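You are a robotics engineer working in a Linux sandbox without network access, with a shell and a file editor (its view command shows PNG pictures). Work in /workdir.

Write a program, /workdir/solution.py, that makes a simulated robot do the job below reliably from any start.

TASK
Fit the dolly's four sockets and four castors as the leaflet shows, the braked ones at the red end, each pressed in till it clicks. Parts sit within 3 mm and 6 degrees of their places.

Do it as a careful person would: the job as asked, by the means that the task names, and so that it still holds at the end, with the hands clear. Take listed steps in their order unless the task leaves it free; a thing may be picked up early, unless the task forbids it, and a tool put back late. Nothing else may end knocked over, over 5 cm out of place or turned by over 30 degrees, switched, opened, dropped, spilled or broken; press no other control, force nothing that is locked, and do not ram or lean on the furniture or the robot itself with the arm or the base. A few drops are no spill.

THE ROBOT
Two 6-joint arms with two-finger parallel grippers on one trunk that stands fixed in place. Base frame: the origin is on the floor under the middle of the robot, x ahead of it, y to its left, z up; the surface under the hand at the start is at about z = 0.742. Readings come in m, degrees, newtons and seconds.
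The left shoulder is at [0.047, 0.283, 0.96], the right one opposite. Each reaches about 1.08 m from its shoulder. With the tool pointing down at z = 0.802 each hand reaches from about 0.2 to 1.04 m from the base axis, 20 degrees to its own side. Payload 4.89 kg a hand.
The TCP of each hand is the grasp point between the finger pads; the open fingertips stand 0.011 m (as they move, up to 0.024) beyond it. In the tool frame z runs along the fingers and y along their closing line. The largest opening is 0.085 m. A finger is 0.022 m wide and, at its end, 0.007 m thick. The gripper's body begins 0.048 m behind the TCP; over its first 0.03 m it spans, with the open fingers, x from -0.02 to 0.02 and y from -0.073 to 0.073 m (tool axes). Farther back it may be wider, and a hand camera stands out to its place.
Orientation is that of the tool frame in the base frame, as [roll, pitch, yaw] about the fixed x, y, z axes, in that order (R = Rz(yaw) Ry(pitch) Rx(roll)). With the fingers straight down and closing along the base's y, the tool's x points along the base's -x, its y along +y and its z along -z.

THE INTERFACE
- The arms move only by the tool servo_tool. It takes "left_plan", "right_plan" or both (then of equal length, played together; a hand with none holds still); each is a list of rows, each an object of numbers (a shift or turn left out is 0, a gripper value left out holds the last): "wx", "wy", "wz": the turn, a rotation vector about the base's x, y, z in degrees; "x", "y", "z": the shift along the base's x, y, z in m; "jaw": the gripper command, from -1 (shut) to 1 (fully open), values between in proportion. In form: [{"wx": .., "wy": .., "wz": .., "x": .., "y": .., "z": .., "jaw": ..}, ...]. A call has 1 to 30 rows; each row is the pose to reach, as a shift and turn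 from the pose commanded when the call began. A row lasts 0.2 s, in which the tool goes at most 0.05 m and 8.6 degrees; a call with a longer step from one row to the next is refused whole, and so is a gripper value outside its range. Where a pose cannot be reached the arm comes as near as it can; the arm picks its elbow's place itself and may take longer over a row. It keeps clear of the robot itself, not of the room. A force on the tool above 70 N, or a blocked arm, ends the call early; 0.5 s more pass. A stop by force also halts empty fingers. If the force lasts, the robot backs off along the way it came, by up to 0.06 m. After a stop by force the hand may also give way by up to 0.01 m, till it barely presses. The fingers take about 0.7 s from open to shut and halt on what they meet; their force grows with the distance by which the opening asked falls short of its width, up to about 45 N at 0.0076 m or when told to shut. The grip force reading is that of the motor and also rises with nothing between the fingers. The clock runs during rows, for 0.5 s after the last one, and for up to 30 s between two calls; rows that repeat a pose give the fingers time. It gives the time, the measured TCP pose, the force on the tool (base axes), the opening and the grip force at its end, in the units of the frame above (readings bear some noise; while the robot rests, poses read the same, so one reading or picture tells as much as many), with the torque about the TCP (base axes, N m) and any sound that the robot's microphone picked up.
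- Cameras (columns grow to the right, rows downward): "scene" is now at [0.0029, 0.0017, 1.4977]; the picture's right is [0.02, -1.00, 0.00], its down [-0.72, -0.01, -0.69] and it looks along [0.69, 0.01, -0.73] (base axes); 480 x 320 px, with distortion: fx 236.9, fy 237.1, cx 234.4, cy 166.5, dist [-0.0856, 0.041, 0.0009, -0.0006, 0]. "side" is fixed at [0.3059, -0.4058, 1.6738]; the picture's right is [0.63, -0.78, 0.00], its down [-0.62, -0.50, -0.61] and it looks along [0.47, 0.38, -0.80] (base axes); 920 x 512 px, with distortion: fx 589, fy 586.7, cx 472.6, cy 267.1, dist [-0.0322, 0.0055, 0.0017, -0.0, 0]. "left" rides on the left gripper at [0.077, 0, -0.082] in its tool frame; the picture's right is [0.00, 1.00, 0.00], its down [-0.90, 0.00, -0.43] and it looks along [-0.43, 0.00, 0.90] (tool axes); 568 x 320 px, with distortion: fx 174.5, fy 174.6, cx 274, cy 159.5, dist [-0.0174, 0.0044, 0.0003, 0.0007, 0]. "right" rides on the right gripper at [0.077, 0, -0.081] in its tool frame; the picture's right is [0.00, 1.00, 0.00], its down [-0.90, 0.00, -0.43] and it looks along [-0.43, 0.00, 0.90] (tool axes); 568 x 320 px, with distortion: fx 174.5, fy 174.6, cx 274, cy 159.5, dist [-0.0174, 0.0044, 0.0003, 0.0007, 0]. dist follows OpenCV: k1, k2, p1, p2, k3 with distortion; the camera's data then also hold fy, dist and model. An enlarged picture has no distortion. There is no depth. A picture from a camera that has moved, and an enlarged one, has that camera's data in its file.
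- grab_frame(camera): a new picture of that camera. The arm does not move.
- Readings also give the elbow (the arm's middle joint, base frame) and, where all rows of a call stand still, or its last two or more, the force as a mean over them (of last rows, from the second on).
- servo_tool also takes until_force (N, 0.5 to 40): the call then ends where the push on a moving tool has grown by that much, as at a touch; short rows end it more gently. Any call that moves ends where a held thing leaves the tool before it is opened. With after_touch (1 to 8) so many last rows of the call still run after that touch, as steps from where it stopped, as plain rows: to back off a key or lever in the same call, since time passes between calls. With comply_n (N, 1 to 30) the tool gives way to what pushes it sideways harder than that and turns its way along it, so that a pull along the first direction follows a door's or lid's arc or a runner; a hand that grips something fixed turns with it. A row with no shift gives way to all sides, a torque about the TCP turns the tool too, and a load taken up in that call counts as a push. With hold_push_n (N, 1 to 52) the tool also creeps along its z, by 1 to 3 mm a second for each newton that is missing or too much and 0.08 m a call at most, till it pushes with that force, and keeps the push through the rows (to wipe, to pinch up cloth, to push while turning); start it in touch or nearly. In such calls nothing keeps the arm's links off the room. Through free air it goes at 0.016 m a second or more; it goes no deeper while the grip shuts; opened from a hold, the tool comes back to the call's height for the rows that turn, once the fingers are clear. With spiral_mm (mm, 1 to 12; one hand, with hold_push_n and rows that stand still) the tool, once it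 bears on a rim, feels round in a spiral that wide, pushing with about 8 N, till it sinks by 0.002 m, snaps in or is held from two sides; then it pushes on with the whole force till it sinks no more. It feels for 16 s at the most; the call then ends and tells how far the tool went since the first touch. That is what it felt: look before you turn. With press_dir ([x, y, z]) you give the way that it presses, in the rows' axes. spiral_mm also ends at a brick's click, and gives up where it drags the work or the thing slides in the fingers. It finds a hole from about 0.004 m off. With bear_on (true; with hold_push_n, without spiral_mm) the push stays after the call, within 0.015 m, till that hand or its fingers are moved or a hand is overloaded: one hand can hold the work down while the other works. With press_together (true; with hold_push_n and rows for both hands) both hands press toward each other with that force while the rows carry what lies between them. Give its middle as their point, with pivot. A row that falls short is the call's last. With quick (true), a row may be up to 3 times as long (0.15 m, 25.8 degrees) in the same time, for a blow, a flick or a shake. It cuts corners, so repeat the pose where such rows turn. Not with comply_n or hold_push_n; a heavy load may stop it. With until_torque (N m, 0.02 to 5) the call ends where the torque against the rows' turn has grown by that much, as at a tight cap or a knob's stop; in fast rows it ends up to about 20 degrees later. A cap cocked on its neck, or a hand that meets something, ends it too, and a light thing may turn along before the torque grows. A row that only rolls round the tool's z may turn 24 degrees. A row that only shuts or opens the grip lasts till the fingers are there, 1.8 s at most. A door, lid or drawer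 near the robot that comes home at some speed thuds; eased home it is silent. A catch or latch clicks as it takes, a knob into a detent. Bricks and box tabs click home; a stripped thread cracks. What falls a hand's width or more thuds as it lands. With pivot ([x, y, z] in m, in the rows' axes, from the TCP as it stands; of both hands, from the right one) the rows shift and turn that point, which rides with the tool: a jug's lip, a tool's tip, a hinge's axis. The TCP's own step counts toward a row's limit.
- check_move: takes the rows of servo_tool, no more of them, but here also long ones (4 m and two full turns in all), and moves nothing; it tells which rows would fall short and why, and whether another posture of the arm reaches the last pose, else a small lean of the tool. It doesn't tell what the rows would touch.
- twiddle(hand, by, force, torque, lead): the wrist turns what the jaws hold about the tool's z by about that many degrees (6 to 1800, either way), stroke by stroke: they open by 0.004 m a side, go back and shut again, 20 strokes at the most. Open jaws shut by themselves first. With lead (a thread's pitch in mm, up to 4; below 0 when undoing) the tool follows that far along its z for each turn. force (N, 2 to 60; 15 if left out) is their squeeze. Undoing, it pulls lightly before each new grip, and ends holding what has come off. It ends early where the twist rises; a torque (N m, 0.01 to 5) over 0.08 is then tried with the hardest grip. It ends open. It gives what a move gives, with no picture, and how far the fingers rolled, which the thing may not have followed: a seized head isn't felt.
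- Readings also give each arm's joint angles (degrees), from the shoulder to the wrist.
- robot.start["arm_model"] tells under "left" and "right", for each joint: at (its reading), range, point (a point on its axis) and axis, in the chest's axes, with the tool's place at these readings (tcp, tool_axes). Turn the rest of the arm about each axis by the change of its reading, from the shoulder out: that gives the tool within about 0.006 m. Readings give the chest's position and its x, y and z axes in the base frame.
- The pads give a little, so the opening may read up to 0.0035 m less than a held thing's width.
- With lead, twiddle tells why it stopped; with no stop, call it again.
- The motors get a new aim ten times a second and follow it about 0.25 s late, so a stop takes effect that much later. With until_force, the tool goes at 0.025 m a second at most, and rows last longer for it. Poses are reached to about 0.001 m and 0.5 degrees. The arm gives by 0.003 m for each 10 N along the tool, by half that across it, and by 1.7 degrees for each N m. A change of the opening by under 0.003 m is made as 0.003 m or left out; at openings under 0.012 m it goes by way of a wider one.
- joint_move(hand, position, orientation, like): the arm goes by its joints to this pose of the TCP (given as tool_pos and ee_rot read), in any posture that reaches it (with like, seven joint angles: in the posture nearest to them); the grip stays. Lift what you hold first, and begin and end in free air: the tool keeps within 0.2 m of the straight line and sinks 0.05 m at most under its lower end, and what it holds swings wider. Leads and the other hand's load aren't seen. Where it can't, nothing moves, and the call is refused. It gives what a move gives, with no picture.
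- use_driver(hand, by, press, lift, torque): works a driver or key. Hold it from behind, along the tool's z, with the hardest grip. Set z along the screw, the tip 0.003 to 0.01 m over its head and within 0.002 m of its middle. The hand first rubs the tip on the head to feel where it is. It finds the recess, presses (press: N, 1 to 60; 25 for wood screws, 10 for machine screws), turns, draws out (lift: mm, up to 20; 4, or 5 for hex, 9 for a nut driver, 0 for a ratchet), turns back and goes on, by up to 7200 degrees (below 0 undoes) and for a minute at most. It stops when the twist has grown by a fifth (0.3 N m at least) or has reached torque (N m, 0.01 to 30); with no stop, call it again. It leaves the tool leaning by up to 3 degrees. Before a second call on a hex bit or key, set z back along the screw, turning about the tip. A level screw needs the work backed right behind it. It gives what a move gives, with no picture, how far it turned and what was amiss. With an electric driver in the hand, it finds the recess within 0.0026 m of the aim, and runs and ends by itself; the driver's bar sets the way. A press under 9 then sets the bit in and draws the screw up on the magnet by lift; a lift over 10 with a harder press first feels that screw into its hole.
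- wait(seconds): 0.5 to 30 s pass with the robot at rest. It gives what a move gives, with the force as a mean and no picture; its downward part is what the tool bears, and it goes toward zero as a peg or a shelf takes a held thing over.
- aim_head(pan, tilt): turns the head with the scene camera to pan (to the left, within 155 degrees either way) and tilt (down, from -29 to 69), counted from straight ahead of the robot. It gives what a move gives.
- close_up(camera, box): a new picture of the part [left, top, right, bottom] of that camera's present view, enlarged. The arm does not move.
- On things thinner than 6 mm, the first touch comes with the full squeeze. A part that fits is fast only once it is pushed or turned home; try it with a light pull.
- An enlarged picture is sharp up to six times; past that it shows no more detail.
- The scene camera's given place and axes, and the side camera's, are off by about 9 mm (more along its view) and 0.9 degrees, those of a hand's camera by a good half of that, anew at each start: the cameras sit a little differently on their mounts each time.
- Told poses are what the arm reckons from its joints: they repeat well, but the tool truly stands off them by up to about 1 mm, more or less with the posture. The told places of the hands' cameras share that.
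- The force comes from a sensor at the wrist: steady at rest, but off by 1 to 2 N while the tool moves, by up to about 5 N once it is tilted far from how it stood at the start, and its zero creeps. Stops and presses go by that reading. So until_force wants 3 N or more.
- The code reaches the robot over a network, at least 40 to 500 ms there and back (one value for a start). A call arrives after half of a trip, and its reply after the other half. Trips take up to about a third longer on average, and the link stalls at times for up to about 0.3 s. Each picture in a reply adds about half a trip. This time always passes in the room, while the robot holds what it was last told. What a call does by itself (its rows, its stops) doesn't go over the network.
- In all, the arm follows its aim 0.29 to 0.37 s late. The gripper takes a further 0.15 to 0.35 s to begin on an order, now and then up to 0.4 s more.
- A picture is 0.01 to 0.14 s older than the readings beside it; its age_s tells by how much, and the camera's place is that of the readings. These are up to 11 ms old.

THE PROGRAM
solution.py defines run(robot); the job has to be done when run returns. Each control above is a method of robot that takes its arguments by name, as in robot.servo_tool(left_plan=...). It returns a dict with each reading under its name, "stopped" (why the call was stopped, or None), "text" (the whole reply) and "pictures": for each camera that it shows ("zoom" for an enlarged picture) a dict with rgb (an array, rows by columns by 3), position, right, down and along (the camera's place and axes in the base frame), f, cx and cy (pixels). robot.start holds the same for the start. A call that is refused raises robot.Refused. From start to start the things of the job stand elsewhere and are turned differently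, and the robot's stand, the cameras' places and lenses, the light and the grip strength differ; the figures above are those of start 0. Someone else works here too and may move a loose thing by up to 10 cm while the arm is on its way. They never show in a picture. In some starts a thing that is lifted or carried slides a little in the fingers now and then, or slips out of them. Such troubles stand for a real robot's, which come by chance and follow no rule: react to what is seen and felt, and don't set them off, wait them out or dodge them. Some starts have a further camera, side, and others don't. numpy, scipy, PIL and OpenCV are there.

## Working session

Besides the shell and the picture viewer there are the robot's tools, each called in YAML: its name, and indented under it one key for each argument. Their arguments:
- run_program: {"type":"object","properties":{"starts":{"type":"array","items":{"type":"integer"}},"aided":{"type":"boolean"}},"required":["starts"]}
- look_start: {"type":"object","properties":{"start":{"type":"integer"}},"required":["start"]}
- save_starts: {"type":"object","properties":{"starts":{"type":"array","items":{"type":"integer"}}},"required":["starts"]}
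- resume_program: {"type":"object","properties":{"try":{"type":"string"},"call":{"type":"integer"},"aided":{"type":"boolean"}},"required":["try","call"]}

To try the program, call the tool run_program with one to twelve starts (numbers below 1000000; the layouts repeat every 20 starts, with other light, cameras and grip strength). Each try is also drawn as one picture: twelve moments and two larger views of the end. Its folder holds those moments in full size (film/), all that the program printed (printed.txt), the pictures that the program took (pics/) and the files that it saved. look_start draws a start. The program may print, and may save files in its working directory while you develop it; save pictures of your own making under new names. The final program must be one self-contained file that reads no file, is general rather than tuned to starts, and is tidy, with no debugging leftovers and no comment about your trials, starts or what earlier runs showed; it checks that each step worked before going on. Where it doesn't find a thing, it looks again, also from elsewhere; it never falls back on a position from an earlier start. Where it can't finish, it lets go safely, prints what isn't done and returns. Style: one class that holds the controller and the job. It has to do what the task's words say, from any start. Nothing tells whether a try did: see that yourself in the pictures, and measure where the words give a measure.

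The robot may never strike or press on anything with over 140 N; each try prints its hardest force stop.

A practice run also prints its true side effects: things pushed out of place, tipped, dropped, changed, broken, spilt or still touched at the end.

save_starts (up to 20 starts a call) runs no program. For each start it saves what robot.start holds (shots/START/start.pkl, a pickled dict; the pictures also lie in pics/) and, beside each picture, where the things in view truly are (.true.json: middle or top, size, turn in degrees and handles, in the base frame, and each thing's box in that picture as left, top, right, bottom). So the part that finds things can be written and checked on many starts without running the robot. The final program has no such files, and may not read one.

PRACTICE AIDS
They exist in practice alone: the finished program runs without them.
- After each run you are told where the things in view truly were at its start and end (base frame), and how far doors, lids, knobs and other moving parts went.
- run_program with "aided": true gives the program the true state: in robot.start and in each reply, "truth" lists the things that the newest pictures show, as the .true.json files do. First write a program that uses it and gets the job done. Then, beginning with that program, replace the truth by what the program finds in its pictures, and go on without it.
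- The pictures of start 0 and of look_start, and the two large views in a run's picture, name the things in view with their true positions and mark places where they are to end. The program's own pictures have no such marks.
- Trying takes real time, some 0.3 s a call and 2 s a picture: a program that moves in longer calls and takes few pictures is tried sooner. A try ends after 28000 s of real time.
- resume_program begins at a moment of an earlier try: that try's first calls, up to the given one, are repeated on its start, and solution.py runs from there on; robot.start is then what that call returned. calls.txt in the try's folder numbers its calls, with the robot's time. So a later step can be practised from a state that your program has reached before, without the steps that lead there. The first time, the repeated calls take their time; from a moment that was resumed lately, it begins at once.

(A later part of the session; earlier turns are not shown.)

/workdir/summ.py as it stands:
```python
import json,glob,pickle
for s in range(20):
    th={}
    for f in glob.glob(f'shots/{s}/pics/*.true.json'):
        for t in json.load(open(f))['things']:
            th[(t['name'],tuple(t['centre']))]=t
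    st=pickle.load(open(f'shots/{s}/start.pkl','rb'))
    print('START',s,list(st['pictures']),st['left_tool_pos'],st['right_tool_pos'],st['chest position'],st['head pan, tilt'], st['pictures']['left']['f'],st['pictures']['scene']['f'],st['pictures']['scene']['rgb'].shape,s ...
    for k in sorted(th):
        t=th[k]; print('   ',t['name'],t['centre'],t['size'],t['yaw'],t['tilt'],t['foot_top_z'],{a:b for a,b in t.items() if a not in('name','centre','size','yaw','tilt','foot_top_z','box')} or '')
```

```bash
cd /workdir && ls && ls dev runs && wc -l dev/*.py && cat build.sh && cat dev/p00_head.py dev/p10_geom.py dev/p15_models.py
```

```text
build.sh
core.py
dev
mont.py
pics
runs
shots
solution.py
start0
summ.py
tmp
dev:
base.py
dbg.py
exp1.py
exp2.py
exp3.py
exp4.py
exp5.py
models_fit.py
off.py
p00_head.py
p10_geom.py
p15_models.py
p20_fit.py
p30_arm.py
shapefit.py

runs:
002_start12
003_start0
004_start10
004_start11
004_start12
004_start13
004_start18
004_start19
004_start4
004_start5
005_start0
006_start0
007_start0
008_start0
   77 dev/base.py
   33 dev/dbg.py
   16 dev/exp1.py
   31 dev/exp2.py
   44 dev/exp3.py
   44 dev/exp4.py
   17 dev/exp5.py
   39 dev/models_fit.py
   27 dev/off.py
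   31 dev/p00_head.py
  106 dev/p10_geom.py
   68 dev/p15_models.py
  129 dev/p20_fit.py
  120 dev/p30_arm.py
   30 dev/shapefit.py
  812 total
#!/bin/bash
# build.sh [extra dev files]  -> solution.py
cd /workdir/dev; cat p[0-9][0-9]_*.py > ../core.py; cat ../core.py "$@" > ../solution.py
"""Fits the dolly's four sockets and four castors as its leaflet shows."""
import cv2
import numpy as np
from scipy import ndimage
from scipy.spatial.transform import Rotation


class DollyJob:
    """The controller and the job. Lengths are in metres and angles in degrees unless a name says otherwise."""

    SIDE = {"left": 1, "right": -1}
    DOWN = np.diag([-1.0, 1.0, -1.0])
    UP = np.array([0.0, 0.0, 1.0])
    OPEN = 0.085
    LIMITS = np.array([[-165, -90, 14, -60, 25, -170], [165, 107, 158, 268, 155, 170]])
    MOUNT_SPREAD = np.array([0.004, 0.004, 0.006, 0.012, 0.012, 0.012])
    ARM_ERROR = 4e-4
    PIXEL_ORIGIN = 0.0
    HOLES = np.array([(x, y, 0.042) for x in (-0.125, 0.125) for y in (-0.085, 0.085)])

    def __init__(self, robot):
        self.robot = robot
        self.reading = robot.start
        self.heard = ""
        self.table = 0.742
        self.lens = robot.start["pictures"]
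        self.mount = {name: np.eye(4) for name in self.lens}
        self.seat = {hand: np.linalg.inv(self.tool(hand)) @ self.told_pose(self.lens[hand]) for hand in self.SIDE}
        self.shapes = {"socket": self.socket_shape(), "braked": self.castor_shape(True), "plain": self.castor_shape(False),
                       "board": self.board_shape(), "rack": self.rack_shape(), "pegs": self.pegs_shape()}

    # ------------------------------------------------------------------ geometry

    @staticmethod
    def turn(vector):
        """Rotation matrices of rotation vectors (radians)."""
        vector = np.asarray(vector, float)
        return Rotation.from_rotvec(vector.reshape(-1, 3)).as_matrix().reshape(vector.shape + (3,))

    @classmethod
    def about(cls, axis, degrees):
        """Rotation matrices about the axis with that number."""
        return cls.turn(np.radians(degrees)[..., None] * np.eye(3)[axis])

    @staticmethod
    def pose(rot=np.eye(3), pos=(0, 0, 0)):
        rot, pos = np.asarray(rot, float), np.asarray(pos, float)
        out = np.zeros(np.broadcast_shapes(rot.shape[:-2], pos.shape[:-1]) + (4, 4))
        out[..., :3, :3], out[..., :3, 3], out[..., 3, 3] = rot, pos, 1
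        return out

    @staticmethod
    def carry(pose, points):
        """Points (n, 3) of a frame, seen from outside it; poses may be stacked."""
        return np.asarray(points) @ np.swapaxes(pose[..., :3, :3], -1, -2) + pose[..., None, :3, 3]

    @staticmethod
    def unit(vectors):
        return vectors / np.maximum(np.linalg.norm(vectors, axis=-1, keepdims=True), 1e-12)

    @staticmethod
    def angle(a, b):
        """Degrees between unit vectors."""
        return np.degrees(np.arccos(np.clip(np.sum(a * b, -1), -1, 1)))

    @staticmethod
    def moved(pose, shift):
        out = pose.copy()
        out[..., :3, 3] += shift
        return out

    # ------------------------------------------------------------------ shapes, drawn in millimetres

    @classmethod
    def loft(cls, paint, rings, flat=False):
        """A convex solid through rings of corners. Of a flat one, a mere mark, only the last ring shows."""
        rings = np.asarray(rings, float) / 1000
        onward = np.roll(rings, -1, 1)
        middle = rings.mean((0, 1))
        caps = np.cross(rings[[0, -1], 1] - rings[[0, -1], 0], rings[[0, -1], 2] - rings[[0, -1], 1])
        sides = np.cross(onward[1:] - rings[:-1], rings[1:] - onward[:-1])
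        faces = cls.unit(np.concatenate([caps[:1, None] + 0 * rings[:1], sides, caps[1:, None] + 0 * rings[:1]]))
        anchors = np.concatenate([rings[:1], rings])
        faces *= np.sign(np.sum(faces * (anchors - middle), -1, keepdims=True))
        planes = np.concatenate([faces, -np.sum(faces * anchors, -1, keepdims=True)], -1)
        edges = np.stack([rings, onward, faces[:-1], faces[1:]], 2)
        if not flat:
            sides = faces[1:-1]
            edges = np.concatenate([edges, np.stack([rings[:-1], rings[1:], sides, np.roll(sides, 1, 1)], 2)])
        return {"paint": paint, "corners": rings.reshape(-1, 3),
                "planes": np.concatenate([planes[[0, -1], 0], planes[1:-1].reshape(-1, 4)]),
                "edges": (edges[-1] if flat else edges).reshape(-1, 4, 3)}

    @classmethod
    def lathe(cls, paint, profile, at=(0, 0, 0), axis=2, sides=24, flat=False):
        """A round solid from (radius, height) pairs."""
        phi = 2 * np.pi * np.arange(sides) / sides
        rings = [np.stack([r * np.cos(phi), r * np.sin(phi), h + 0 * phi], 1) for r, h in profile]
        return cls.loft(paint, np.roll(rings, axis + 1, -1) + at, flat)

    @classmethod
    def prism(cls, paint, outline, y0, y1):
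        """An outline in x and z, drawn out along y."""
        return cls.loft(paint, [[(x, y, z) for x, z in outline] for y in (y0, y1)])

    @classmethod
    def block(cls, paint, xs, ys, zs):
        return cls.prism(paint, [(xs[0], zs[0]), (xs[1], zs[0]), (xs[1], zs[1]), (xs[0], zs[1])], *ys)

    @classmethod
    def shape(cls, solids, spacing):
        """Solids joined into a rigid thing, with points strewn along its edges."""
        a, b, face1, face2 = np.concatenate([s["edges"] for s in solids]).transpose(1, 0, 2)
        length = np.linalg.norm(b - a, axis=1)
        count = np.ceil(length / spacing + 0.0137).astype(int)
        edge = np.repeat(np.arange(len(a)), count)
        share = (np.arange(len(edge)) - np.repeat(np.cumsum(count) - count, count) + 0.5) / count[edge]
        corners = np.concatenate([s["corners"] for s in solids])
        return {"solids": solids, "corners": corners, "middle": (corners.min(0) + corners.max(0)) / 2,
                "planes": np.concatenate([s["planes"] for s in solids]).astype(np.float32),
                "starts": np.cumsum([0] + [len(s["planes"]) for s in solids[:-1]]),
                "points": a[edge] + share[:, None] * (b - a)[edge], "along": cls.unit(b - a)[edge],
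                "faces": np.stack([face1, face2])[:, edge], "length": (length / count)[edge],
                "crease": cls.angle(face1, face2)[edge] > 25}

    @staticmethod
    def pierce(shape, a, b, margin=0.0):
        """For segments from a to b: the share at which each enters each solid, 2 where it misses."""
        normals, offsets = shape["planes"][:, :3].T, shape["planes"][:, 3] + np.float32(margin)
        first = np.asarray(a, np.float32) @ normals + offsets
        rise = np.asarray(b, np.float32) @ normals + offsets - first
        rise[np.abs(rise) < 1e-9] = 1e-9
        share = -first / rise
        enter = np.maximum.reduceat(np.where(rise < 0, share, 0), shape["starts"], 1).clip(0)
        leave = np.minimum.reduceat(np.where(rise > 0, share, 1), shape["starts"], 1).clip(None, 1)
        return np.where(enter < leave, enter, 2)

    @classmethod
    def socket_shape(cls):
        """A socket; z runs along its bore, from under the flange upward."""
        return cls.shape([cls.lathe("black", [(13.3, 0), (14, 0.7), (14, 7.3), (13.3, 8)], sides=32),
                          cls.lathe("black", [(8.1, -24), (8.9, -23.2), (8.9, 0)], sides=32),
                          cls.lathe("black", [(6.6, 1), (6.6, 8.01)], flat=True),
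                          cls.lathe("black", [(5.6, -1), (5.6, -24.01)], flat=True)], 0.0015)

    @classmethod
    def castor_shape(cls, braked):
        """A castor; z runs along its stem, from the stem's shoulder to the wheel, which trails along x."""
        axle = (17, 0, 39.7)
        fork = [(-16, 10.1), (18, 10.1), (24.7, 35.2), (24, 44.3), (17, 48.3), (9.1, 44.3)]
        solids = [cls.lathe("red" if braked else "grey", [(23.1, -10), (25.05, -7), (25.05, 7), (23.1, 10)], axle, 1, 32),
                  cls.lathe("steel", [(4, -17), (5, -16), (5, 0)], sides=16),
                  cls.lathe("steel", [(16, 0), (16, 6.2)]),
                  cls.block("steel", (-16, 18), (-14, 14), (8.4, 10.1)),
                  cls.lathe("steel", [(4, -15.6), (4, 15.6)], axle, 1, 12)]
        for side in (-1, 1):
            solids += [cls.lathe("hub", [(16.5, 0), (16.5, 10.3 * side)], axle, 1, 16, flat=True),
                       cls.prism("steel", fork, 12.4 * side, 14 * side)]
        if braked:
            solids += [cls.block("steel", (18, 40.5), (-10, 10), (8.3, 10.2)),
                       cls.block("red", (40.5, 55.4), (-11.6, 11.6), (7.2, 13))]
        return cls.shape(solids, 0.002)

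    @classmethod
    def board_shape(cls):
        """The board; x points away from its red end."""
        solids = [cls.block("wood", (-159.5, 170), (-125, 125), (0, 14)), cls.block("red", (-170, -159.5), (-125, 125), (0, 14))]
        for x, y, top in cls.HOLES * 1000:
            solids += [cls.block("wood", (x - 30, x + 30), (y - 30, y + 30), (14, top)),
                       cls.lathe("black", [(9.1, 20), (9.1, top + 0.01)], (x, y, 0), sides=48, flat=True)]
            solids += [cls.lathe("steel", [(3.8, 40), (3.8, top + 1.5)], (x + by, y + by, 0), sides=12, flat=True) for by in (-21, 21)]
        return cls.shape(solids, 0.006)

    @classmethod
    def rack_shape(cls):
        """The castors' holder."""
        return cls.shape([cls.block("wood", (-85, 85), (-95, 95), (0, 24))]
                         + [cls.lathe("black", [(5.4, 5), (5.4, 24.01)], (x, y, 0), flat=True)
                            for x in (-45, 45) for y in (-52, 52)], 0.006)

    @classmethod
    def pegs_shape(cls):
        """The sockets' holder."""
        return cls.shape([cls.block("wood", (-65, 65), (-65, 65), (0, 15))]
                         + [cls.lathe("wood", [(4.3, 15), (4.3, 28)], (x, y, 0), sides=12)
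                            for x in (-34, 34) for y in (-34, 34)], 0.005)

    @staticmethod
    def fingertips(width):
        """How far the fingertips stand beyond the TCP at an opening."""
        return np.sqrt(0.0567 ** 2 - (width / 2 - 0.0055) ** 2) - 0.032

    @classmethod
    def hand_shape(cls, width):
        """The fingers and the palm in the tool frame."""
        gap, tip = 500 * width, 1000 * cls.fingertips(width)
        solids = [cls.block("black", (-20, 20), (-42, 42), (-120, -48))]
        for side in (-1, 1):
            back = [(gap + 6, tip - 5), (gap + 11, tip - 7), (gap + 17, tip - 38), (gap + 3, tip - 38)]
            knuckle = [(gap + 1, tip - 38), (gap + 20, tip - 36), (gap + 36, tip - 46), (76, -80), (10, -80)]
            solids += [cls.block("black", (-11, 11), (side * gap, side * (gap + 6.7)), (tip - 37.5, tip))]
            solids += [cls.loft("black", [[(x, side * y, z) for y, z in outline] for x in (-half, half)])
                       for outline, half in ((back, 8), (knuckle, 15))]
        return cls.shape(solids, 0.002)
```

```bash
cd /workdir && cat dev/p20_fit.py dev/p30_arm.py dev/dbg.py dev/off.py dev/exp5.py
```

```text
    # ------------------------------------------------------------------ fitting shapes to edges in pictures

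    def camera_pose(self, view):
        return view["told"] @ self.mount[view["camera"]]

    def project(self, view, points):
        """Pixels and depths of points in the base frame."""
        camera = self.camera_pose(view)
        local = (points - camera[:3, 3]) @ camera[:3, :3]
        depth = np.maximum(local[..., 2:], 1e-3)
        return local[..., :2] / depth * view["f"] + view["centre"], depth[..., 0]

    def outline(self, shape, pose, view, screens):
        """The edge points of a shape that a picture must show: numbers, places, pixels, normals in the picture."""
        eye = self.camera_pose(view)[:3, 3]
        own_eye = (eye - pose[:3, 3]) @ pose[:3, :3]
        facing = np.sum(shape["faces"] * self.unit(own_eye - shape["points"]), -1)
        rim = (facing[0] > 0) != (facing[1] > 0)
        index = np.flatnonzero(rim | (shape["crease"] & (facing.min(0) > 0.1)))
        points = self.carry(pose, shape["points"][index])
        pixels, depth = self.project(view, points)
        keep = np.all((pixels > 4) & (pixels < view["size"] - 5), 1) & (depth > 0.02)
        for other, at in [(shape, pose)] + view["screens"] + list(screens):
            if keep.any():
                inverse = np.linalg.inv(at)
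                hits = self.pierce(other, self.carry(inverse, points[keep]), self.carry(inverse, [eye]), 2e-4)
                keep[keep] = hits.min(1) > 1
        index, points, pixels, depth = index[keep], points[keep], pixels[keep], depth[keep]
        step = self.project(view, points + 1e-4 * shape["along"][index] @ pose[:3, :3].T)[0] - pixels
        shown = np.linalg.norm(step, axis=1) * depth / view["f"] / 1e-4
        weight = shape["length"][index] * np.minimum(shown, 1) * np.where(rim[index], 1, 0.4)
        return index, points, pixels, self.unit(step) @ [[0, 1], [-1, 0]], depth, weight

    @staticmethod
    def nearest_edges(view, pixels, normals, reach):
        """Offset along each normal to the likeliest edge within reach (pixels), and how clear that edge is."""
        span = int(reach) + 3
        steps = np.arange(-span, span + 1, dtype=np.float32)
        lines = pixels[:, None] + steps[:, None] * normals[:, None]
        aside = 1.5 * normals[:, None] @ [[0, 1], [-1, 0]]
        profile = sum(cv2.remap(view["image"], (lines + side * aside).astype(np.float32), None, cv2.INTER_LINEAR,
                                borderMode=cv2.BORDER_REPLICATE) for side in (-1, 0, 1)) / 3
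        slope = np.linalg.norm(profile[:, 2:] - profile[:, :-2], axis=2)
        before, here, after = slope[:, :-2], slope[:, 1:-1], slope[:, 2:]
        contrast = here / (profile[:, 2:-2].mean(2) + 40)
        clear = contrast ** 2 / (contrast ** 2 + 0.12 ** 2) * ((here >= before) & (here > after))
        best = np.argmax(clear * contrast ** 0.25 * np.exp(-(steps[2:-2] / reach) ** 2), 1)
        before, here, after, clear = (a[np.arange(len(best)), best] for a in (before, here, after, clear))
        return steps[2:-2][best] + np.clip(0.5 * (before - after) / np.minimum(before - 2 * here + after, -1e-6), -1, 1), clear

    @staticmethod
    def best_shift(view, pixels, normals, weight, reach):
        """The shift within reach (pixels) that lays an outline best on like-directed edges."""
        step = max(reach / 12, 1.0)
        image = view["image"]
        gx, gy = (cv2.Sobel(image, cv2.CV_32F, *order) / (4 * image.mean(2, keepdims=True) + 160) for order in ((1, 0), (0, 1)))
        xx, yy, xy = (gx * gx).sum(2), (gy * gy).sum(2), (gx * gy).sum(2)
        field = cv2.GaussianBlur(np.dstack([xx - yy, 2 * xy]) / (xx + yy + 0.2 ** 2)[..., None], (0, 0), 0.7 * step)
        grid = np.arange(-reach, reach + 1e-6, step)
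        shifts = np.stack(np.meshgrid(grid, grid), -1).reshape(-1, 2)
        seen = cv2.remap(field, (shifts[:, None] + pixels).astype(np.float32), None, cv2.INTER_LINEAR)
        wanted = np.c_[normals[:, 0] ** 2 - normals[:, 1] ** 2, 2 * normals[:, 0] * normals[:, 1]] * weight[:, None]
        return shifts[np.argmax(np.einsum("spk,pk->s", seen, wanted))]

    def fit(self, shape, pose, views, spread, reaches=(4, 3, 2, 1.2, 0.8, 0.6), screens=(), axes=np.eye(3), search=0,
            calibrate=False):
        """Pulls a shape onto the edges in the views. Gives its pose and the share of its outline that is borne out.

        spread is how far it may shift (m) and turn (degrees) along the axes; reaches (mm) is how far edges are
        sought in each round. Each view may shift a little as the arm errs; with calibrate the camera's seat is
        found as well."""
        views = [dict(view) for view in views]
        prior = np.concatenate([spread[:3], np.radians(spread[3:]), self.MOUNT_SPREAD * (1 if calibrate else 1e-4),
                                np.full(3 * len(views), self.ARM_ERROR if len(views) > 1 else 1e-6)]) ** -2.0
        total = np.zeros(len(prior))
        borne = 0
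        for done, reach in enumerate(reaches):
            middle = self.carry(pose, [shape["middle"]])[0]
            rows, misses, sigmas, weights, expected = [], [], [], [], 1e-9
            for number, view in enumerate(views):
                _, points, pixels, normals, depth, weight = self.outline(shape, pose, view, screens)
                if len(points) < 5:
                    continue
                camera = self.camera_pose(view)
                pitch = depth / view["f"]
                shift = np.zeros(2)
                if search and done < 2:
                    shift = self.best_shift(view, pixels, normals, weight, search / 1000 / pitch.mean() / (1 + done))
                offset, clear = self.nearest_edges(view, pixels + shift, normals, max(reach / 1000 / pitch.mean(), 2))
                offset = offset + normals @ shift
                own = np.c_[normals, -np.sum(normals * (pixels - view["centre"]), 1) / view["f"]]
                push = own @ camera[:3, :3].T
                row = np.zeros((len(points), len(prior)))
                row[:, :3], row[:, 3:6] = push @ axes, np.cross(points - middle, push) @ axes
                row[:, 6:9], row[:, 9:12] = -own, -np.cross((points - camera[:3, 3]) @ camera[:3, :3], own)
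                row[:, 12 + 3 * number:15 + 3 * number] = -push
                rows.append(row)
                misses.append(offset * pitch)
                sigmas.append(np.hypot(0.6 * pitch, 2e-4))
                weights.append(weight * clear)
                expected += weight.sum()
            if not rows:
                return pose, 0.0
            rows, misses, sigmas, weights = map(np.concatenate, (rows, misses, sigmas, weights))
            step = np.zeros(len(prior))
            for tight in ((4, 1, 0.5, 0.3) if search and done < 2 else (0.5, 0.3, 0.2, 0.2)):
                scale = np.maximum(sigmas, tight * reach / 1000)
                trust = weights / 0.004 / (scale ** 2 + (misses - rows @ step) ** 2)
                step = np.linalg.solve(rows.T @ (rows * trust[:, None]) + np.diag(prior),
                                       rows.T @ (trust * misses) - prior * total)
            total += step
            borne = np.sum(weights * np.exp(-((misses - rows @ step) / (2 * sigmas)) ** 2)) / expected
            spin = self.turn(axes @ step[3:6])
            pose = self.pose(spin, middle + axes @ step[:3] - spin @ middle) @ pose
            for number, view in enumerate(views):
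                view["told"] = self.moved(view["told"], step[12 + 3 * number:15 + 3 * number])
            if calibrate:
                name = views[0]["camera"]
                self.mount[name] = self.mount[name] @ self.pose(self.turn(step[9:12]), step[6:9])
        self.fitted_views = views
        return pose, borne

    def view_of(self, camera, picture):
        """A picture made ready for fitting."""
        rgb = np.asarray(picture["rgb"], np.float32)
        return {"camera": camera, "told": self.told_pose(picture),
                "f": picture["f"], "centre": np.array([picture["cx"], picture["cy"]]) + self.PIXEL_ORIGIN,
                "size": np.array(rgb.shape[1::-1]), "image": cv2.GaussianBlur(rgb, (0, 0), 0.7), "screens": []}

    # ------------------------------------------------------------------ the arms

    def call(self, control, **arguments):
        reply = getattr(self.robot, control)(**arguments)
        if "left_tool_pos" in reply:
            self.reading = reply
        return reply

    def tool(self, hand):
        rot = Rotation.from_euler("xyz", self.reading[hand + "_ee_rot"], degrees=True).as_matrix()
        return self.pose(rot, self.reading[hand + "_tool_pos"])

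    def width(self, hand):
        return self.reading[hand + "_grip_width"]

    def force(self, hand):
        return np.array(self.reading[hand + "_contact_force"])

    def arm_root(self, hand):
        return np.array([0.06, 0.42 * self.SIDE[hand], 0.96])

    def joints(self, hand, poses):
        """Joint angles for tool poses, with the elbow up; not a number where a pose is out of reach."""
        side, x, z = self.SIDE[hand], poses[..., :3, 0], poses[..., :3, 2]
        wrist = poses[..., :3, 3] - 0.242 * z - self.arm_root(hand)
        with np.errstate(invalid="ignore"):
            heading = np.arctan2(wrist[..., 1], wrist[..., 0]) + side * np.arcsin(0.134 / np.hypot(wrist[..., 0], wrist[..., 1]))
            ahead = np.stack([np.cos(heading), np.sin(heading), 0 * heading], -1)
            across = np.cross(self.UP, ahead)
            link = self.unit(np.cross(z, across))
            out, rise = np.sum((wrist - 0.1 * link) * ahead, -1), (wrist - 0.1 * link)[..., 2]
            elbow = np.arccos((out ** 2 + rise ** 2 - 0.425 ** 2 - 0.392 ** 2) / (2 * 0.425 * 0.392))
            shoulder = np.arctan2(out, rise) - np.arctan2(0.392 * np.sin(elbow), 0.425 + 0.392 * np.cos(elbow))
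            angles = np.degrees(np.stack([
                -side * heading, shoulder, elbow, shoulder + elbow - np.arctan2(-link[..., 2], np.sum(link * ahead, -1)),
                np.arccos(np.clip(side * np.sum(z * across, -1), -1, 1)),
                side * np.arctan2(-np.sum(x * np.cross(link, z), -1), -np.sum(x * link, -1))], -1))
        return angles

    def reachable(self, hand, poses, margin=0):
        angles = self.joints(hand, poses)
        return np.all((angles > self.LIMITS[0] + margin) & (angles < self.LIMITS[1] - margin), -1)

    def arm_frames(self, hand, angles):
        """For joint angles: the tool's poses, the elbow's places and the frames at the forearm's end."""
        side = self.SIDE[hand]
        base, shoulder, elbow, pitch, lean, roll = np.moveaxis(angles, -1, 0)
        plane = self.about(2, -side * base)
        bend = self.arm_root(hand) + plane @ self.about(1, shoulder) @ [0, 0, 0.425]
        end = bend + plane @ self.about(1, shoulder + elbow) @ [0, 0, 0.392]
        wrist = plane @ self.about(1, shoulder + elbow - pitch)
        rot = wrist @ self.about(0, side * (90 - lean)) @ self.about(2, side * roll) @ self.DOWN
        return self.pose(rot, end + wrist @ [0.1, -0.134 * side, 0] + 0.242 * rot[..., 2]), bend, self.pose(wrist, end)

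    def line(self, start, end, step=0.04):
        """Poses along the straight way between two poses."""
        spin = Rotation.from_matrix(end[:3, :3] @ start[:3, :3].T).as_rotvec()
        shift = end[:3, 3] - start[:3, 3]
        count = int(np.ceil(max(np.linalg.norm(shift) / step, np.degrees(np.linalg.norm(spin)) / 7.5, 1)))
        share = np.arange(1, count + 1)[:, None] / count
        return self.pose(self.turn(share * spin) @ start[:3, :3], start[:3, 3] + share * shift)

    def swing(self, hand, start, end):
        """Poses along the way on which all joints turn evenly, a row apart."""
        first, last = self.joints(hand, np.array([start, end]))
        poses = self.arm_frames(hand, first + np.linspace(0, 1, 241)[:, None] * (last - first))[0]
        spins = Rotation.from_matrix(poses[1:, :3, :3] @ poses[:-1, :3, :3].transpose(0, 2, 1)).magnitude()
        rows = np.cumsum(np.maximum(np.linalg.norm(np.diff(poses[:, :3, 3], axis=0), axis=1) / 0.04, np.degrees(spins) / 7))
        marks = np.linspace(0, rows[-1], int(rows[-1]) + 2)[1:-1]
        return np.concatenate([poses[1 + np.searchsorted(rows, marks)], [end]])

    def follow(self, hand, poses, opening=None, **options):
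        """Leads the tool through poses. Gives the reason why it was stopped, if it was."""
        start = self.tool(hand)
        poses = np.concatenate([poses, poses[-1:]])
        for first in range(0, len(poses), 30):
            batch = poses[first:first + 30]
            spins = Rotation.from_matrix(batch[:, :3, :3] @ start[:3, :3].T).as_rotvec(degrees=True)
            rows = [dict(zip(("x", "y", "z", "wx", "wy", "wz"), map(float, row)))
                    for row in np.c_[batch[:, :3, 3] - start[:3, 3], spins]]
            if opening is not None:
                rows[0]["jaw"] = self.jaw(opening)
            stopped = self.call("servo_tool", **{hand + "_plan": rows}, **options)["stopped"]
            if stopped:
                return stopped
            start = batch[-1]
        return None

    def jaw(self, opening):
        return float(np.clip(2 * opening / self.OPEN - 1, -1, 1))

    def grip(self, hand, opening):
        self.call("servo_tool", **{hand + "_plan": [{"jaw": self.jaw(opening)}]})

    # ------------------------------------------------------------------ taking pictures

    def told_pose(self, picture):
        axes = np.array([picture["right"], picture["down"], picture["along"]], float).T
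        return self.pose(Rotation.from_matrix(axes).as_matrix(), picture["position"])

    def close_up(self, hand, point, radius):
        """An enlarged view from a hand's camera of the ball round a point."""
        lens = self.lens[hand]
        local = np.linalg.solve(self.tool(hand) @ self.seat[hand] @ self.mount[hand], [*point, 1])[:3]
        size = np.array(lens["rgb"].shape[1::-1])
        share = lens["f"] * radius * np.linalg.norm(local) / local[2] ** 2 / size[1]
        half = size * np.clip(share, 1 / 12, 1 / 2)
        middle = np.clip(np.array([lens["cx"], lens["cy"]]) + lens["f"] * local[:2] / local[2], half, size - half)
        box = [float(side) for side in (*(middle - half), *(middle + half))]
        view = self.view_of(hand, self.call("close_up", camera=hand, box=box)["pictures"]["zoom"])
        view["tool"], view["width"] = self.tool(hand), self.width(hand)
        view["screens"] = [(self.hand_shape(view["width"]), view["tool"])]
        return view

    def vantage(self, hand, point, rot, distance, below=0.0):
        """Tool poses from which a point lies so far from the camera and so many degrees below its axis."""
        camera = self.seat[hand] @ self.mount[hand]
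        sight = camera[:3, 3] + distance * camera[:3, :3] @ self.about(0, -below) @ self.UP
        return self.pose(rot, point - rot @ sight)


import pickle, time, traceback
np.set_printoptions(precision=4, suppress=True, linewidth=170)
class Dbg(DollyJob):
    n = 0
    def __init__(self, robot):
        self.log = []; self.truth = robot.start.get('truth')
        if not all(h in robot.start.get('pictures', {}) for h in ('left', 'right', 'scene')):
            st = dict(robot.grab_frame(camera='scene')); pics = dict(st['pictures'])
            for h in ('left', 'right'): pics.update(robot.grab_frame(camera=h)['pictures'])
            st.update(robot.wait(seconds=0.5)); st['pictures'] = pics
            class Shim:
                start = st
                def __getattr__(s, k): return getattr(robot, k)
            super().__init__(Shim())
        else: super().__init__(robot)
    def call(self, control, **k):
        r = super().call(control, **k); self.n += 1
        if r.get('truth'): self.truth = r['truth']
        extra = [l for l in r['text'].split('\n') if not l.startswith(('stop', 't:', 'left_', 'right_', 'chest', 'head pan', 'left joints', 'right joints'))]
        if control in ('servo_tool', 'wait') and (extra or r.get('stopped')): print('   [%d]' % self.n, (r.get('stopped') or '')[:75], extra)
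        return r
    def close_up(self, hand, point, radius):
        v = super().close_up(hand, point, radius); v['n'] = self.n
        self.log.append(dict({k: x for k, x in v.items() if k not in ('image', 'screens', 'odds')}, point=np.array(point), mount=self.mount[hand].copy(), truth=self.truth))
        return v
    def save(self): pickle.dump(self.log, open('log.pkl', 'wb'))
    def st(self, h, tag=''):
        r = self.reading
        print(' ', self.n, tag, np.array(r[h + '_tool_pos']), 'F', np.round(r[h + '_contact_force']).astype(int), 'M', np.round(r[h + '_ft_torque'], 1), 'w', r[h + '_grip_width'])
    def tr(self, name, p):
        c = [t for t in self.truth if name in t['name']]
        t = min(c, key=lambda t: np.linalg.norm(np.array(t['centre']) - p)); return t['centre'], t['yaw'], t['tilt']
import numpy as np, cv2, pickle, glob, sys, time, json
from scipy.spatial.transform import Rotation
sys.path.insert(0,'/workdir')
np.set_printoptions(precision=4,suppress=True,linewidth=170)
from core import DollyJob
def mk(start=0):
    class R: pass
    R.start=pickle.load(open(f'/workdir/shots/{start%20}/start.pkl','rb'));return DollyJob(R)
def views(d,run):
    L=pickle.load(open(f'/workdir/runs/{run}/log.pkl','rb'))
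    F=sorted(glob.glob(f'/workdir/runs/{run}/pics/*_zoom.png'));F=F[len(F)-len(L):]
    for v,f in zip(L,F):
        rgb=cv2.imread(f)[...,::-1].astype('f4')
        v['image']=cv2.GaussianBlur(rgb,(0,0),.7);v['screens']=[(d.hand_shape(v['width']),v['tool'])] if 'tool' in v else []
    return L
def draw(d,items,view,screens=(),k=1):
    im=cv2.resize(np.clip(view['image'],0,255).astype('u1'),None,fx=k,fy=k,interpolation=cv2.INTER_CUBIC)
    for shape,pose in items:
        o=d.outline(shape,pose,view,screens)
        for p in o[2]: cv2.circle(im,tuple(int(round(16*((v+.5)*k-.5))) for v in p),14 if k>1 else 10,(0,255,255),-1,cv2.LINE_AA,4)
    cv2.putText(im,str(view.get('n','')),(2,12),0,.45,(255,0,255))
    return im
def sheet(ims,out,cols):
    H=max(i.shape[0] for i in ims);W=max(i.shape[1] for i in ims)
    M=np.zeros((H*((len(ims)+cols-1)//cols),W*cols,3),'u1')
    for k,i in enumerate(ims): M[k//cols*H:k//cols*H+i.shape[0],k%cols*W:k%cols*W+i.shape[1]]=i
    cv2.imwrite(out,M[...,::-1])
def run(robot):
    d=Dbg(robot)
    try: job(d)
    finally: d.save()
def job(d):
    def go(h,T,**k): return d.follow(h,d.swing(h,d.tool(h),T),**k)
    def ln(h,T,step=0.04,**k): return d.follow(h,d.line(d.tool(h),T,step),**k)
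    d.mount['right']=d.pose(d.turn(np.radians([-.17,.017,.3176])),[.0004,.0016,.0028])
    h='right';top=np.array([.7111,.166,.792]);d.st(h,'start');t0=d.reading['t']
    d.call('servo_tool',right_plan=[{}]*3,hold_push_n=10,spiral_mm=5,press_dir=[0,0,-1]);d.st(h,'spiral');print(d.reading['t']-t0,d.tr('plain',top+[0,0,.03]))
    d.call('servo_tool',right_plan=[{'z':.0003*d.force(h)[2]}]*3);d.st(h,'unload');d.grip(h,.075);d.st(h,'open');ln(h,d.tool(h)@d.pose(np.eye(3),[0,0,-.06]));d.close_up(h,top+[0,0,.03],.06);c=d.tr('plain',top+[0,0,.03]);print(c)
    ax=d.about(2,c[1])[:,0];T=d.pose(d.about(2,c[1]-180)@d.DOWN,top+.017*ax+[0,0,.0647+.024]);print(d.joints(h,T))
    ln(h,d.moved(d.tool(h),[0,0,.03]),opening=0);go(h,d.moved(T,[0,0,.02]));ln(h,d.moved(T,[0,0,.005]));ln(h,d.moved(T,[0,0,-.005]),.004,until_force=5);d.st(h,'touch')
    for i in range(8):
        r=d.call('servo_tool',right_plan=[{'z':-.003}]*3);d.st(h)
        if 'heard' in r['text'] or r['stopped']: break
    d.call('servo_tool',right_plan=[{'z':.04}]*3);d.close_up(h,top+[0,0,.03],.06);print(d.tr('plain',top+[0,0,.03]))
```

```bash
cd /workdir && cat runs/008_start0/printed.txt; tail -30 runs/008_start0/calls.txt | cut -c1-200; cat dev/exp4.py; python3 summ.py | head -30; ls runs/008_start0 runs/008_start0/pics | tail -30
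```

```text
  0 start [0.6938 0.1761 0.8588] F [0 0 2] M [-0.1  0.2  0. ] w 0.05
   [1] stopped in row 3 (right hand): it sank and bears again, or is held from two ['the right tool went since the first touch: [-0.0014, -0.0002, -0.0178]']
  1 spiral [0.6919 0.1759 0.8407] F [1 1 2] M [-0.2  0.3  0. ] w 0.05
5.299999999999983 ([0.704, 0.178, 0.815], 120.0, 2)
  2 unload [0.692  0.176  0.8412] F [1 1 1] M [-0.2  0.3 -0. ] w 0.05
  3 open [0.692  0.176  0.8411] F [1 1 2] M [-0.2  0.2 -0. ] w 0.0756
([0.704, 0.178, 0.815], 120.0, 2)
[34.3088 62.9704 31.4836 94.4539 90.     94.3088]
   [9] stopped in row 4 (right hand): the force on the tool changed by as much as  []
  9 touch [0.7026 0.1807 0.88  ] F [0 0 2] M [0.  0.1 0. ] w 0.0
  10  [0.7027 0.1809 0.88  ] F [0 0 6] M [-0.1  0.1 -0. ] w 0.0
  11  [0.7028 0.1811 0.88  ] F [ 0  0 12] M [-0.1  0.1  0. ] w 0.0
  12  [0.703  0.1816 0.88  ] F [ 0  0 17] M [-0.1  0.2  0. ] w 0.0
  13  [0.7032 0.1812 0.8799] F [-2  0 22] M [-0.1  0.1  0. ] w 0.0
  14  [0.7029 0.1824 0.88  ] F [-2  0 26] M [-0.  0. -0.] w 0.0
  15  [0.703  0.1817 0.8799] F [-4 -1 31] M [-0.1  0.1 -0. ] w 0.0
  16  [0.7027 0.1822 0.8798] F [-3 -1 36] M [-0.1  0.1 -0. ] w 0.0
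  17  [0.703  0.1824 0.8796] F [-4 -1 41] M [-0.1  0.1 -0. ] w 0.0
([0.704, 0.178, 0.815], 120.0, 2)
106 180.2 s servo_tool
107 185.1 s servo_tool
108 186.5 s servo_tool
109 186.8 s close_up
110 188.2 s servo_tool
111 189.5 s servo_tool
112 190.8 s servo_tool
113 191.1 s grab_frame
114 191.6 s grab_frame
115 192.0 s grab_frame
116 193.4 s wait
117 198.7 s servo_tool
118 200.2 s servo_tool
119 201.7 s servo_tool
120 203.2 s servo_tool
121 203.5 s close_up
122 205.5 s servo_tool
123 209.6 s servo_tool
124 210.9 s servo_tool
125 212.6 s servo_tool
126 214.1 s servo_tool
127 215.6 s servo_tool
128 217.0 s servo_tool
129 218.5 s servo_tool
130 220.0 s servo_tool
131 221.4 s servo_tool
132 222.9 s servo_tool
133 224.4 s servo_tool
134 225.9 s servo_tool
135 226.2 s close_up
def run(robot):
    d=Dbg(robot)
    try: job(d)
    finally: d.save()
class Dbg0(Dbg): pass
def job(d):
    def go(h,T,**k): return d.follow(h,d.swing(h,d.tool(h),T),**k)
    def ln(h,T,step=0.04,**k): return d.follow(h,d.line(d.tool(h),T,step),**k)
    def R(yaw,tilt=0): return d.about(2,yaw)@d.about(1,-tilt)@d.DOWN
    d.mount['right']=d.pose(d.turn(np.radians([-.17,.017,.3176])),[.0004,.0016,.0028]);d.mount['left']=d.pose(d.turn(np.radians([-.325,.156,.121])),[-.0006,.0041,.0104])
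    hole=np.array([.7111,.1660,.784]);h='left'
    T=d.pose(d.DOWN,hole+[0,0,.008+.024])
    go(h,d.moved(T,[0,0,.05]),opening=0);ln(h,d.moved(T,[0,0,.005]));ln(h,d.moved(T,[0,0,-.005]),.004,until_force=5);d.st(h,'touch')
    for i in range(9): d.call('servo_tool',left_plan=[{'z':-.002}]*3);d.st(h)
    d.call('servo_tool',left_plan=[{'z':.04}]*3);go(h,d.pose(d.DOWN,[.42,.5,1.05]),opening=.085)
    h='right';C=d.shapes['plain'];S=d.shapes['socket'];top=hole+[0,0,.008]
    def look(C,Rc,c):
        V=[]
        for yaw in(0,-90):
            go(h,d.vantage(h,np.array(c),R(yaw),.22,0),opening=.085);V.append(d.close_up(h,c,.06))
        P,s=d.fit(C,d.pose(Rc,c-Rc@C['middle']),V,[.01,.01,.01,5,5,5],search=5);print('castor',P[:3,3],s);return P
    def insert(C,G,yaw,steps):
        goal=d.pose(d.about(2,yaw),top);T=goal@G
        print(d.joints(h,T));go(h,d.moved(T,[0,0,.09]));ln(h,d.moved(T,[0,0,.03]))
        v=d.close_up(h,top+[0,0,.04],.06)
        P,s=d.fit(C,d.tool(h)@np.linalg.inv(G),[v],[.003,.003,.003,5,5,5]);G2=np.linalg.inv(P)@d.tool(h);E=G2@np.linalg.inv(G);print('held',E[:3,3],Rotation.from_matrix(E[:3,:3]).as_rotvec(degrees=True),s)
        Q,s=d.fit(S,d.pose(np.eye(3),hole),[v],[.003,.003,.003,.1,.1,.1],screens=[(C,P)]);print('sock',Q[:3,3],s)
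        goal[:3,3]=Q[:3,3]+[0,0,.008];T=goal@G2;print('goal',T[:3,3])
        ln(h,d.moved(T,[0,0,.02]));ln(h,d.moved(T,[0,0,.02]));d.st(h,'over')
        ln(h,d.moved(T,[0,0,-.003]),.004,until_force=5);d.st(h,'touch');print(d.tr('castor',top+[0,0,.03]))
        for i in range(steps): d.call('servo_tool',right_plan=[{'z':-.002}]*3);d.st(h)
        print(d.tr('castor',top+[0,0,.03]));return T
    P=look(C,d.about(2,15)@d.about(0,90),np.array([.583,-.219,.757]))
    best=None
    for flip in(0,180):
        G=d.pose(d.about(0,-45)@d.about(2,90+flip)@d.DOWN,[.017,0,.0397]);G=G@d.pose(np.eye(3),[0,0,-.015]);T=P@G
        print(T[:3,2],T[:3,0],T[:3,3],d.joints(h,T))
        if T[2,0]>0: best=G
    G=best;T=P@G
    go(h,T@d.pose(np.eye(3),[0,0,-.06]),opening=.075);ln(h,T);d.st(h,'at');d.grip(h,0);d.st(h,'grip');ln(h,d.moved(T,[0,0,.12]));d.st(h,'lift')
    yaw=max(range(0,360,30),key=lambda y:(d.pose(d.about(2,y))@G)[:3,2]@[.7,.7,0])
    T=insert(C,G,yaw,10)
    d.close_up(h,top+[0,0,.03],.06)
    d.call('servo_tool',right_plan=[{'z':.0003*d.force(h)[2]}]*3);d.st(h,'unload');d.grip(h,.075);d.st(h,'open');ln(h,d.tool(h)@d.pose(np.eye(3),[0,0,-.06]));d.close_up(h,top+[0,0,.03],.06);print(d.tr('castor',top+[0,0,.03]))
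START 0 ['scene', 'right', 'left', 'side'] [0.5698, 0.2389, 1.0534] [0.5815, -0.2801, 1.0377] [-0.0, 0.0, 0.96] [1.1, 46.5] 174.5 236.9 (320, 480, 3) (320, 568, 3)
    braked castor [0.741, -0.232, 0.789] [0.072, 0.032, 0.082] -88.0 3 [0.746, 0.832] 
    braked castor [0.903, -0.429, 0.756] [0.072, 0.032, 0.082] 72.0 90 [0.738, 0.775] 
    castor holder [0.794, -0.254, 0.754] [0.17, 0.19, 0.024] -88.0 0 [0.742, 0.766] 
    castor socket [0.756, 0.25, 0.758] [0.028, 0.028, 0.032] 127.0 0 [0.742, 0.774] 
    castor socket [0.757, 0.428, 0.758] [0.028, 0.028, 0.032] -34.0 0 [0.742, 0.774] 
    castor socket [0.818, 0.44, 0.758] [0.028, 0.028, 0.032] 110.0 0 [0.742, 0.774] 
    castor socket [0.888, 0.279, 0.758] [0.028, 0.028, 0.032] -102.0 0 [0.742, 0.774] 
    dolly board [0.782, 0.033, 0.763] [0.34, 0.25, 0.042] -96.0 0 [0.742, 0.784] 
    plain castor [0.583, -0.219, 0.757] [0.058, 0.032, 0.082] 15.0 92 [0.739, 0.775] 
    plain castor [0.844, -0.221, 0.789] [0.058, 0.032, 0.082] -88.0 0 [0.748, 0.83] 
    socket holder [0.725, 0.329, 0.756] [0.13, 0.13, 0.028] -86.0 0 [0.742, 0.77] 
START 1 ['scene', 'right', 'left', 'side'] [0.7087, 0.3599, 0.9908] [0.5431, -0.1377, 1.0499] [0.0, 0.0001, 0.9599] [0.1, 45.7] 174.5 234.9 (320, 480, 3) (320, 568, 3)
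    braked castor [0.69, -0.155, 0.789] [0.072, 0.032, 0.082] -107.0 3 [0.746, 0.832] 
    braked castor [0.953, -0.288, 0.756] [0.072, 0.032, 0.082] 77.0 90 [0.738, 0.775] 
    castor holder [0.733, -0.193, 0.754] [0.17, 0.19, 0.024] -107.0 0 [0.742, 0.766] 
    castor socket [0.659, 0.434, 0.758] [0.028, 0.028, 0.032] 144.0 0 [0.742, 0.774] 
    castor socket [0.672, 0.496, 0.758] [0.028, 0.028, 0.032] -103.0 0 [0.742, 0.774] 
    castor socket [0.794, 0.314, 0.773] [0.028, 0.028, 0.032] -150.0 0 [0.757, 0.789] 
    castor socket [0.86, 0.459, 0.758] [0.028, 0.028, 0.032] 5.0 0 [0.742, 0.774] 
    dolly board [0.714, 0.087, 0.763] [0.34, 0.25, 0.042] 169.0 0 [0.742, 0.784] 
    plain castor [0.572, -0.35, 0.757] [0.058, 0.032, 0.082] -162.0 92 [0.739, 0.775] 
    plain castor [0.792, -0.177, 0.789] [0.058, 0.032, 0.082] -107.0 0 [0.748, 0.83] 
    socket holder [0.793, 0.377, 0.756] [0.13, 0.13, 0.028] -85.0 0 [0.742, 0.77] 
START 2 ['scene', 'right', 'left', 'side'] [0.6153, 0.2281, 1.0337] [0.5846, -0.3507, 0.9881] [0.0001, -0.0, 0.9601] [-9.6, 52.1] 174.5 224.9 (320, 480, 3) (320, 568, 3)
    braked castor [0.531, -0.283, 0.757] [0.072, 0.032, 0.082] 158.0 92 [0.739, 0.775] 
    braked castor [0.608, -0.506, 0.756] [0.072, 0.032, 0.082] -158.0 90 [0.738, 0.775] 
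    castor holder [0.68, -0.315, 0.754] [0.17, 0.19, 0.024] -90.0 0 [0.742, 0.766] 
    castor socket [0.592, 0.24, 0.773] [0.028, 0.028, 0.032] -95.0 0 [0.757, 0.789] 
    castor socket [0.672, 0.389, 0.758] [0.028, 0.028, 0.032] 129.0 0 [0.742, 0.774] 
runs/008_start0:
calls.txt
film
film.png
log.pkl
pics
printed.txt
solution.py

runs/008_start0/pics:
141_scene.json
141_scene.png
142_left.json
142_left.png
143_right.json
143_right.png
150_zoom.json
150_zoom.png
166_zoom.json
166_zoom.pngTraceback (most recent call last):
  File "/workdir/summ.py", line 10, in <module>
    t=th[k]; print('   ',t['name'],t['centre'],t['size'],t['yaw'],t['tilt'],t['foot_top_z'],{a:b for a,b in t.items() if a not in('name','centre','size','yaw','tilt','foot_top_z','box')} or '')
             ~~~~~^^^^^^^^^^^^^^^^^^^^^^^^^^^^^^^^^^^^^^^^^^^^^^^^^^^^^^^^^^^^^^^^^^^^^^^^^^^^^^^^^^^^^^^^^^^^^^^^^^^^^^^^^^^^^^^^^^^^^^^^^^^^^^^^^^^^^^^^^^^^^^^^^^^^^^^^^^^^^^^^^^^^^^^^^^^^^^^
BrokenPipeError: [Errno 32] Broken pipe
```

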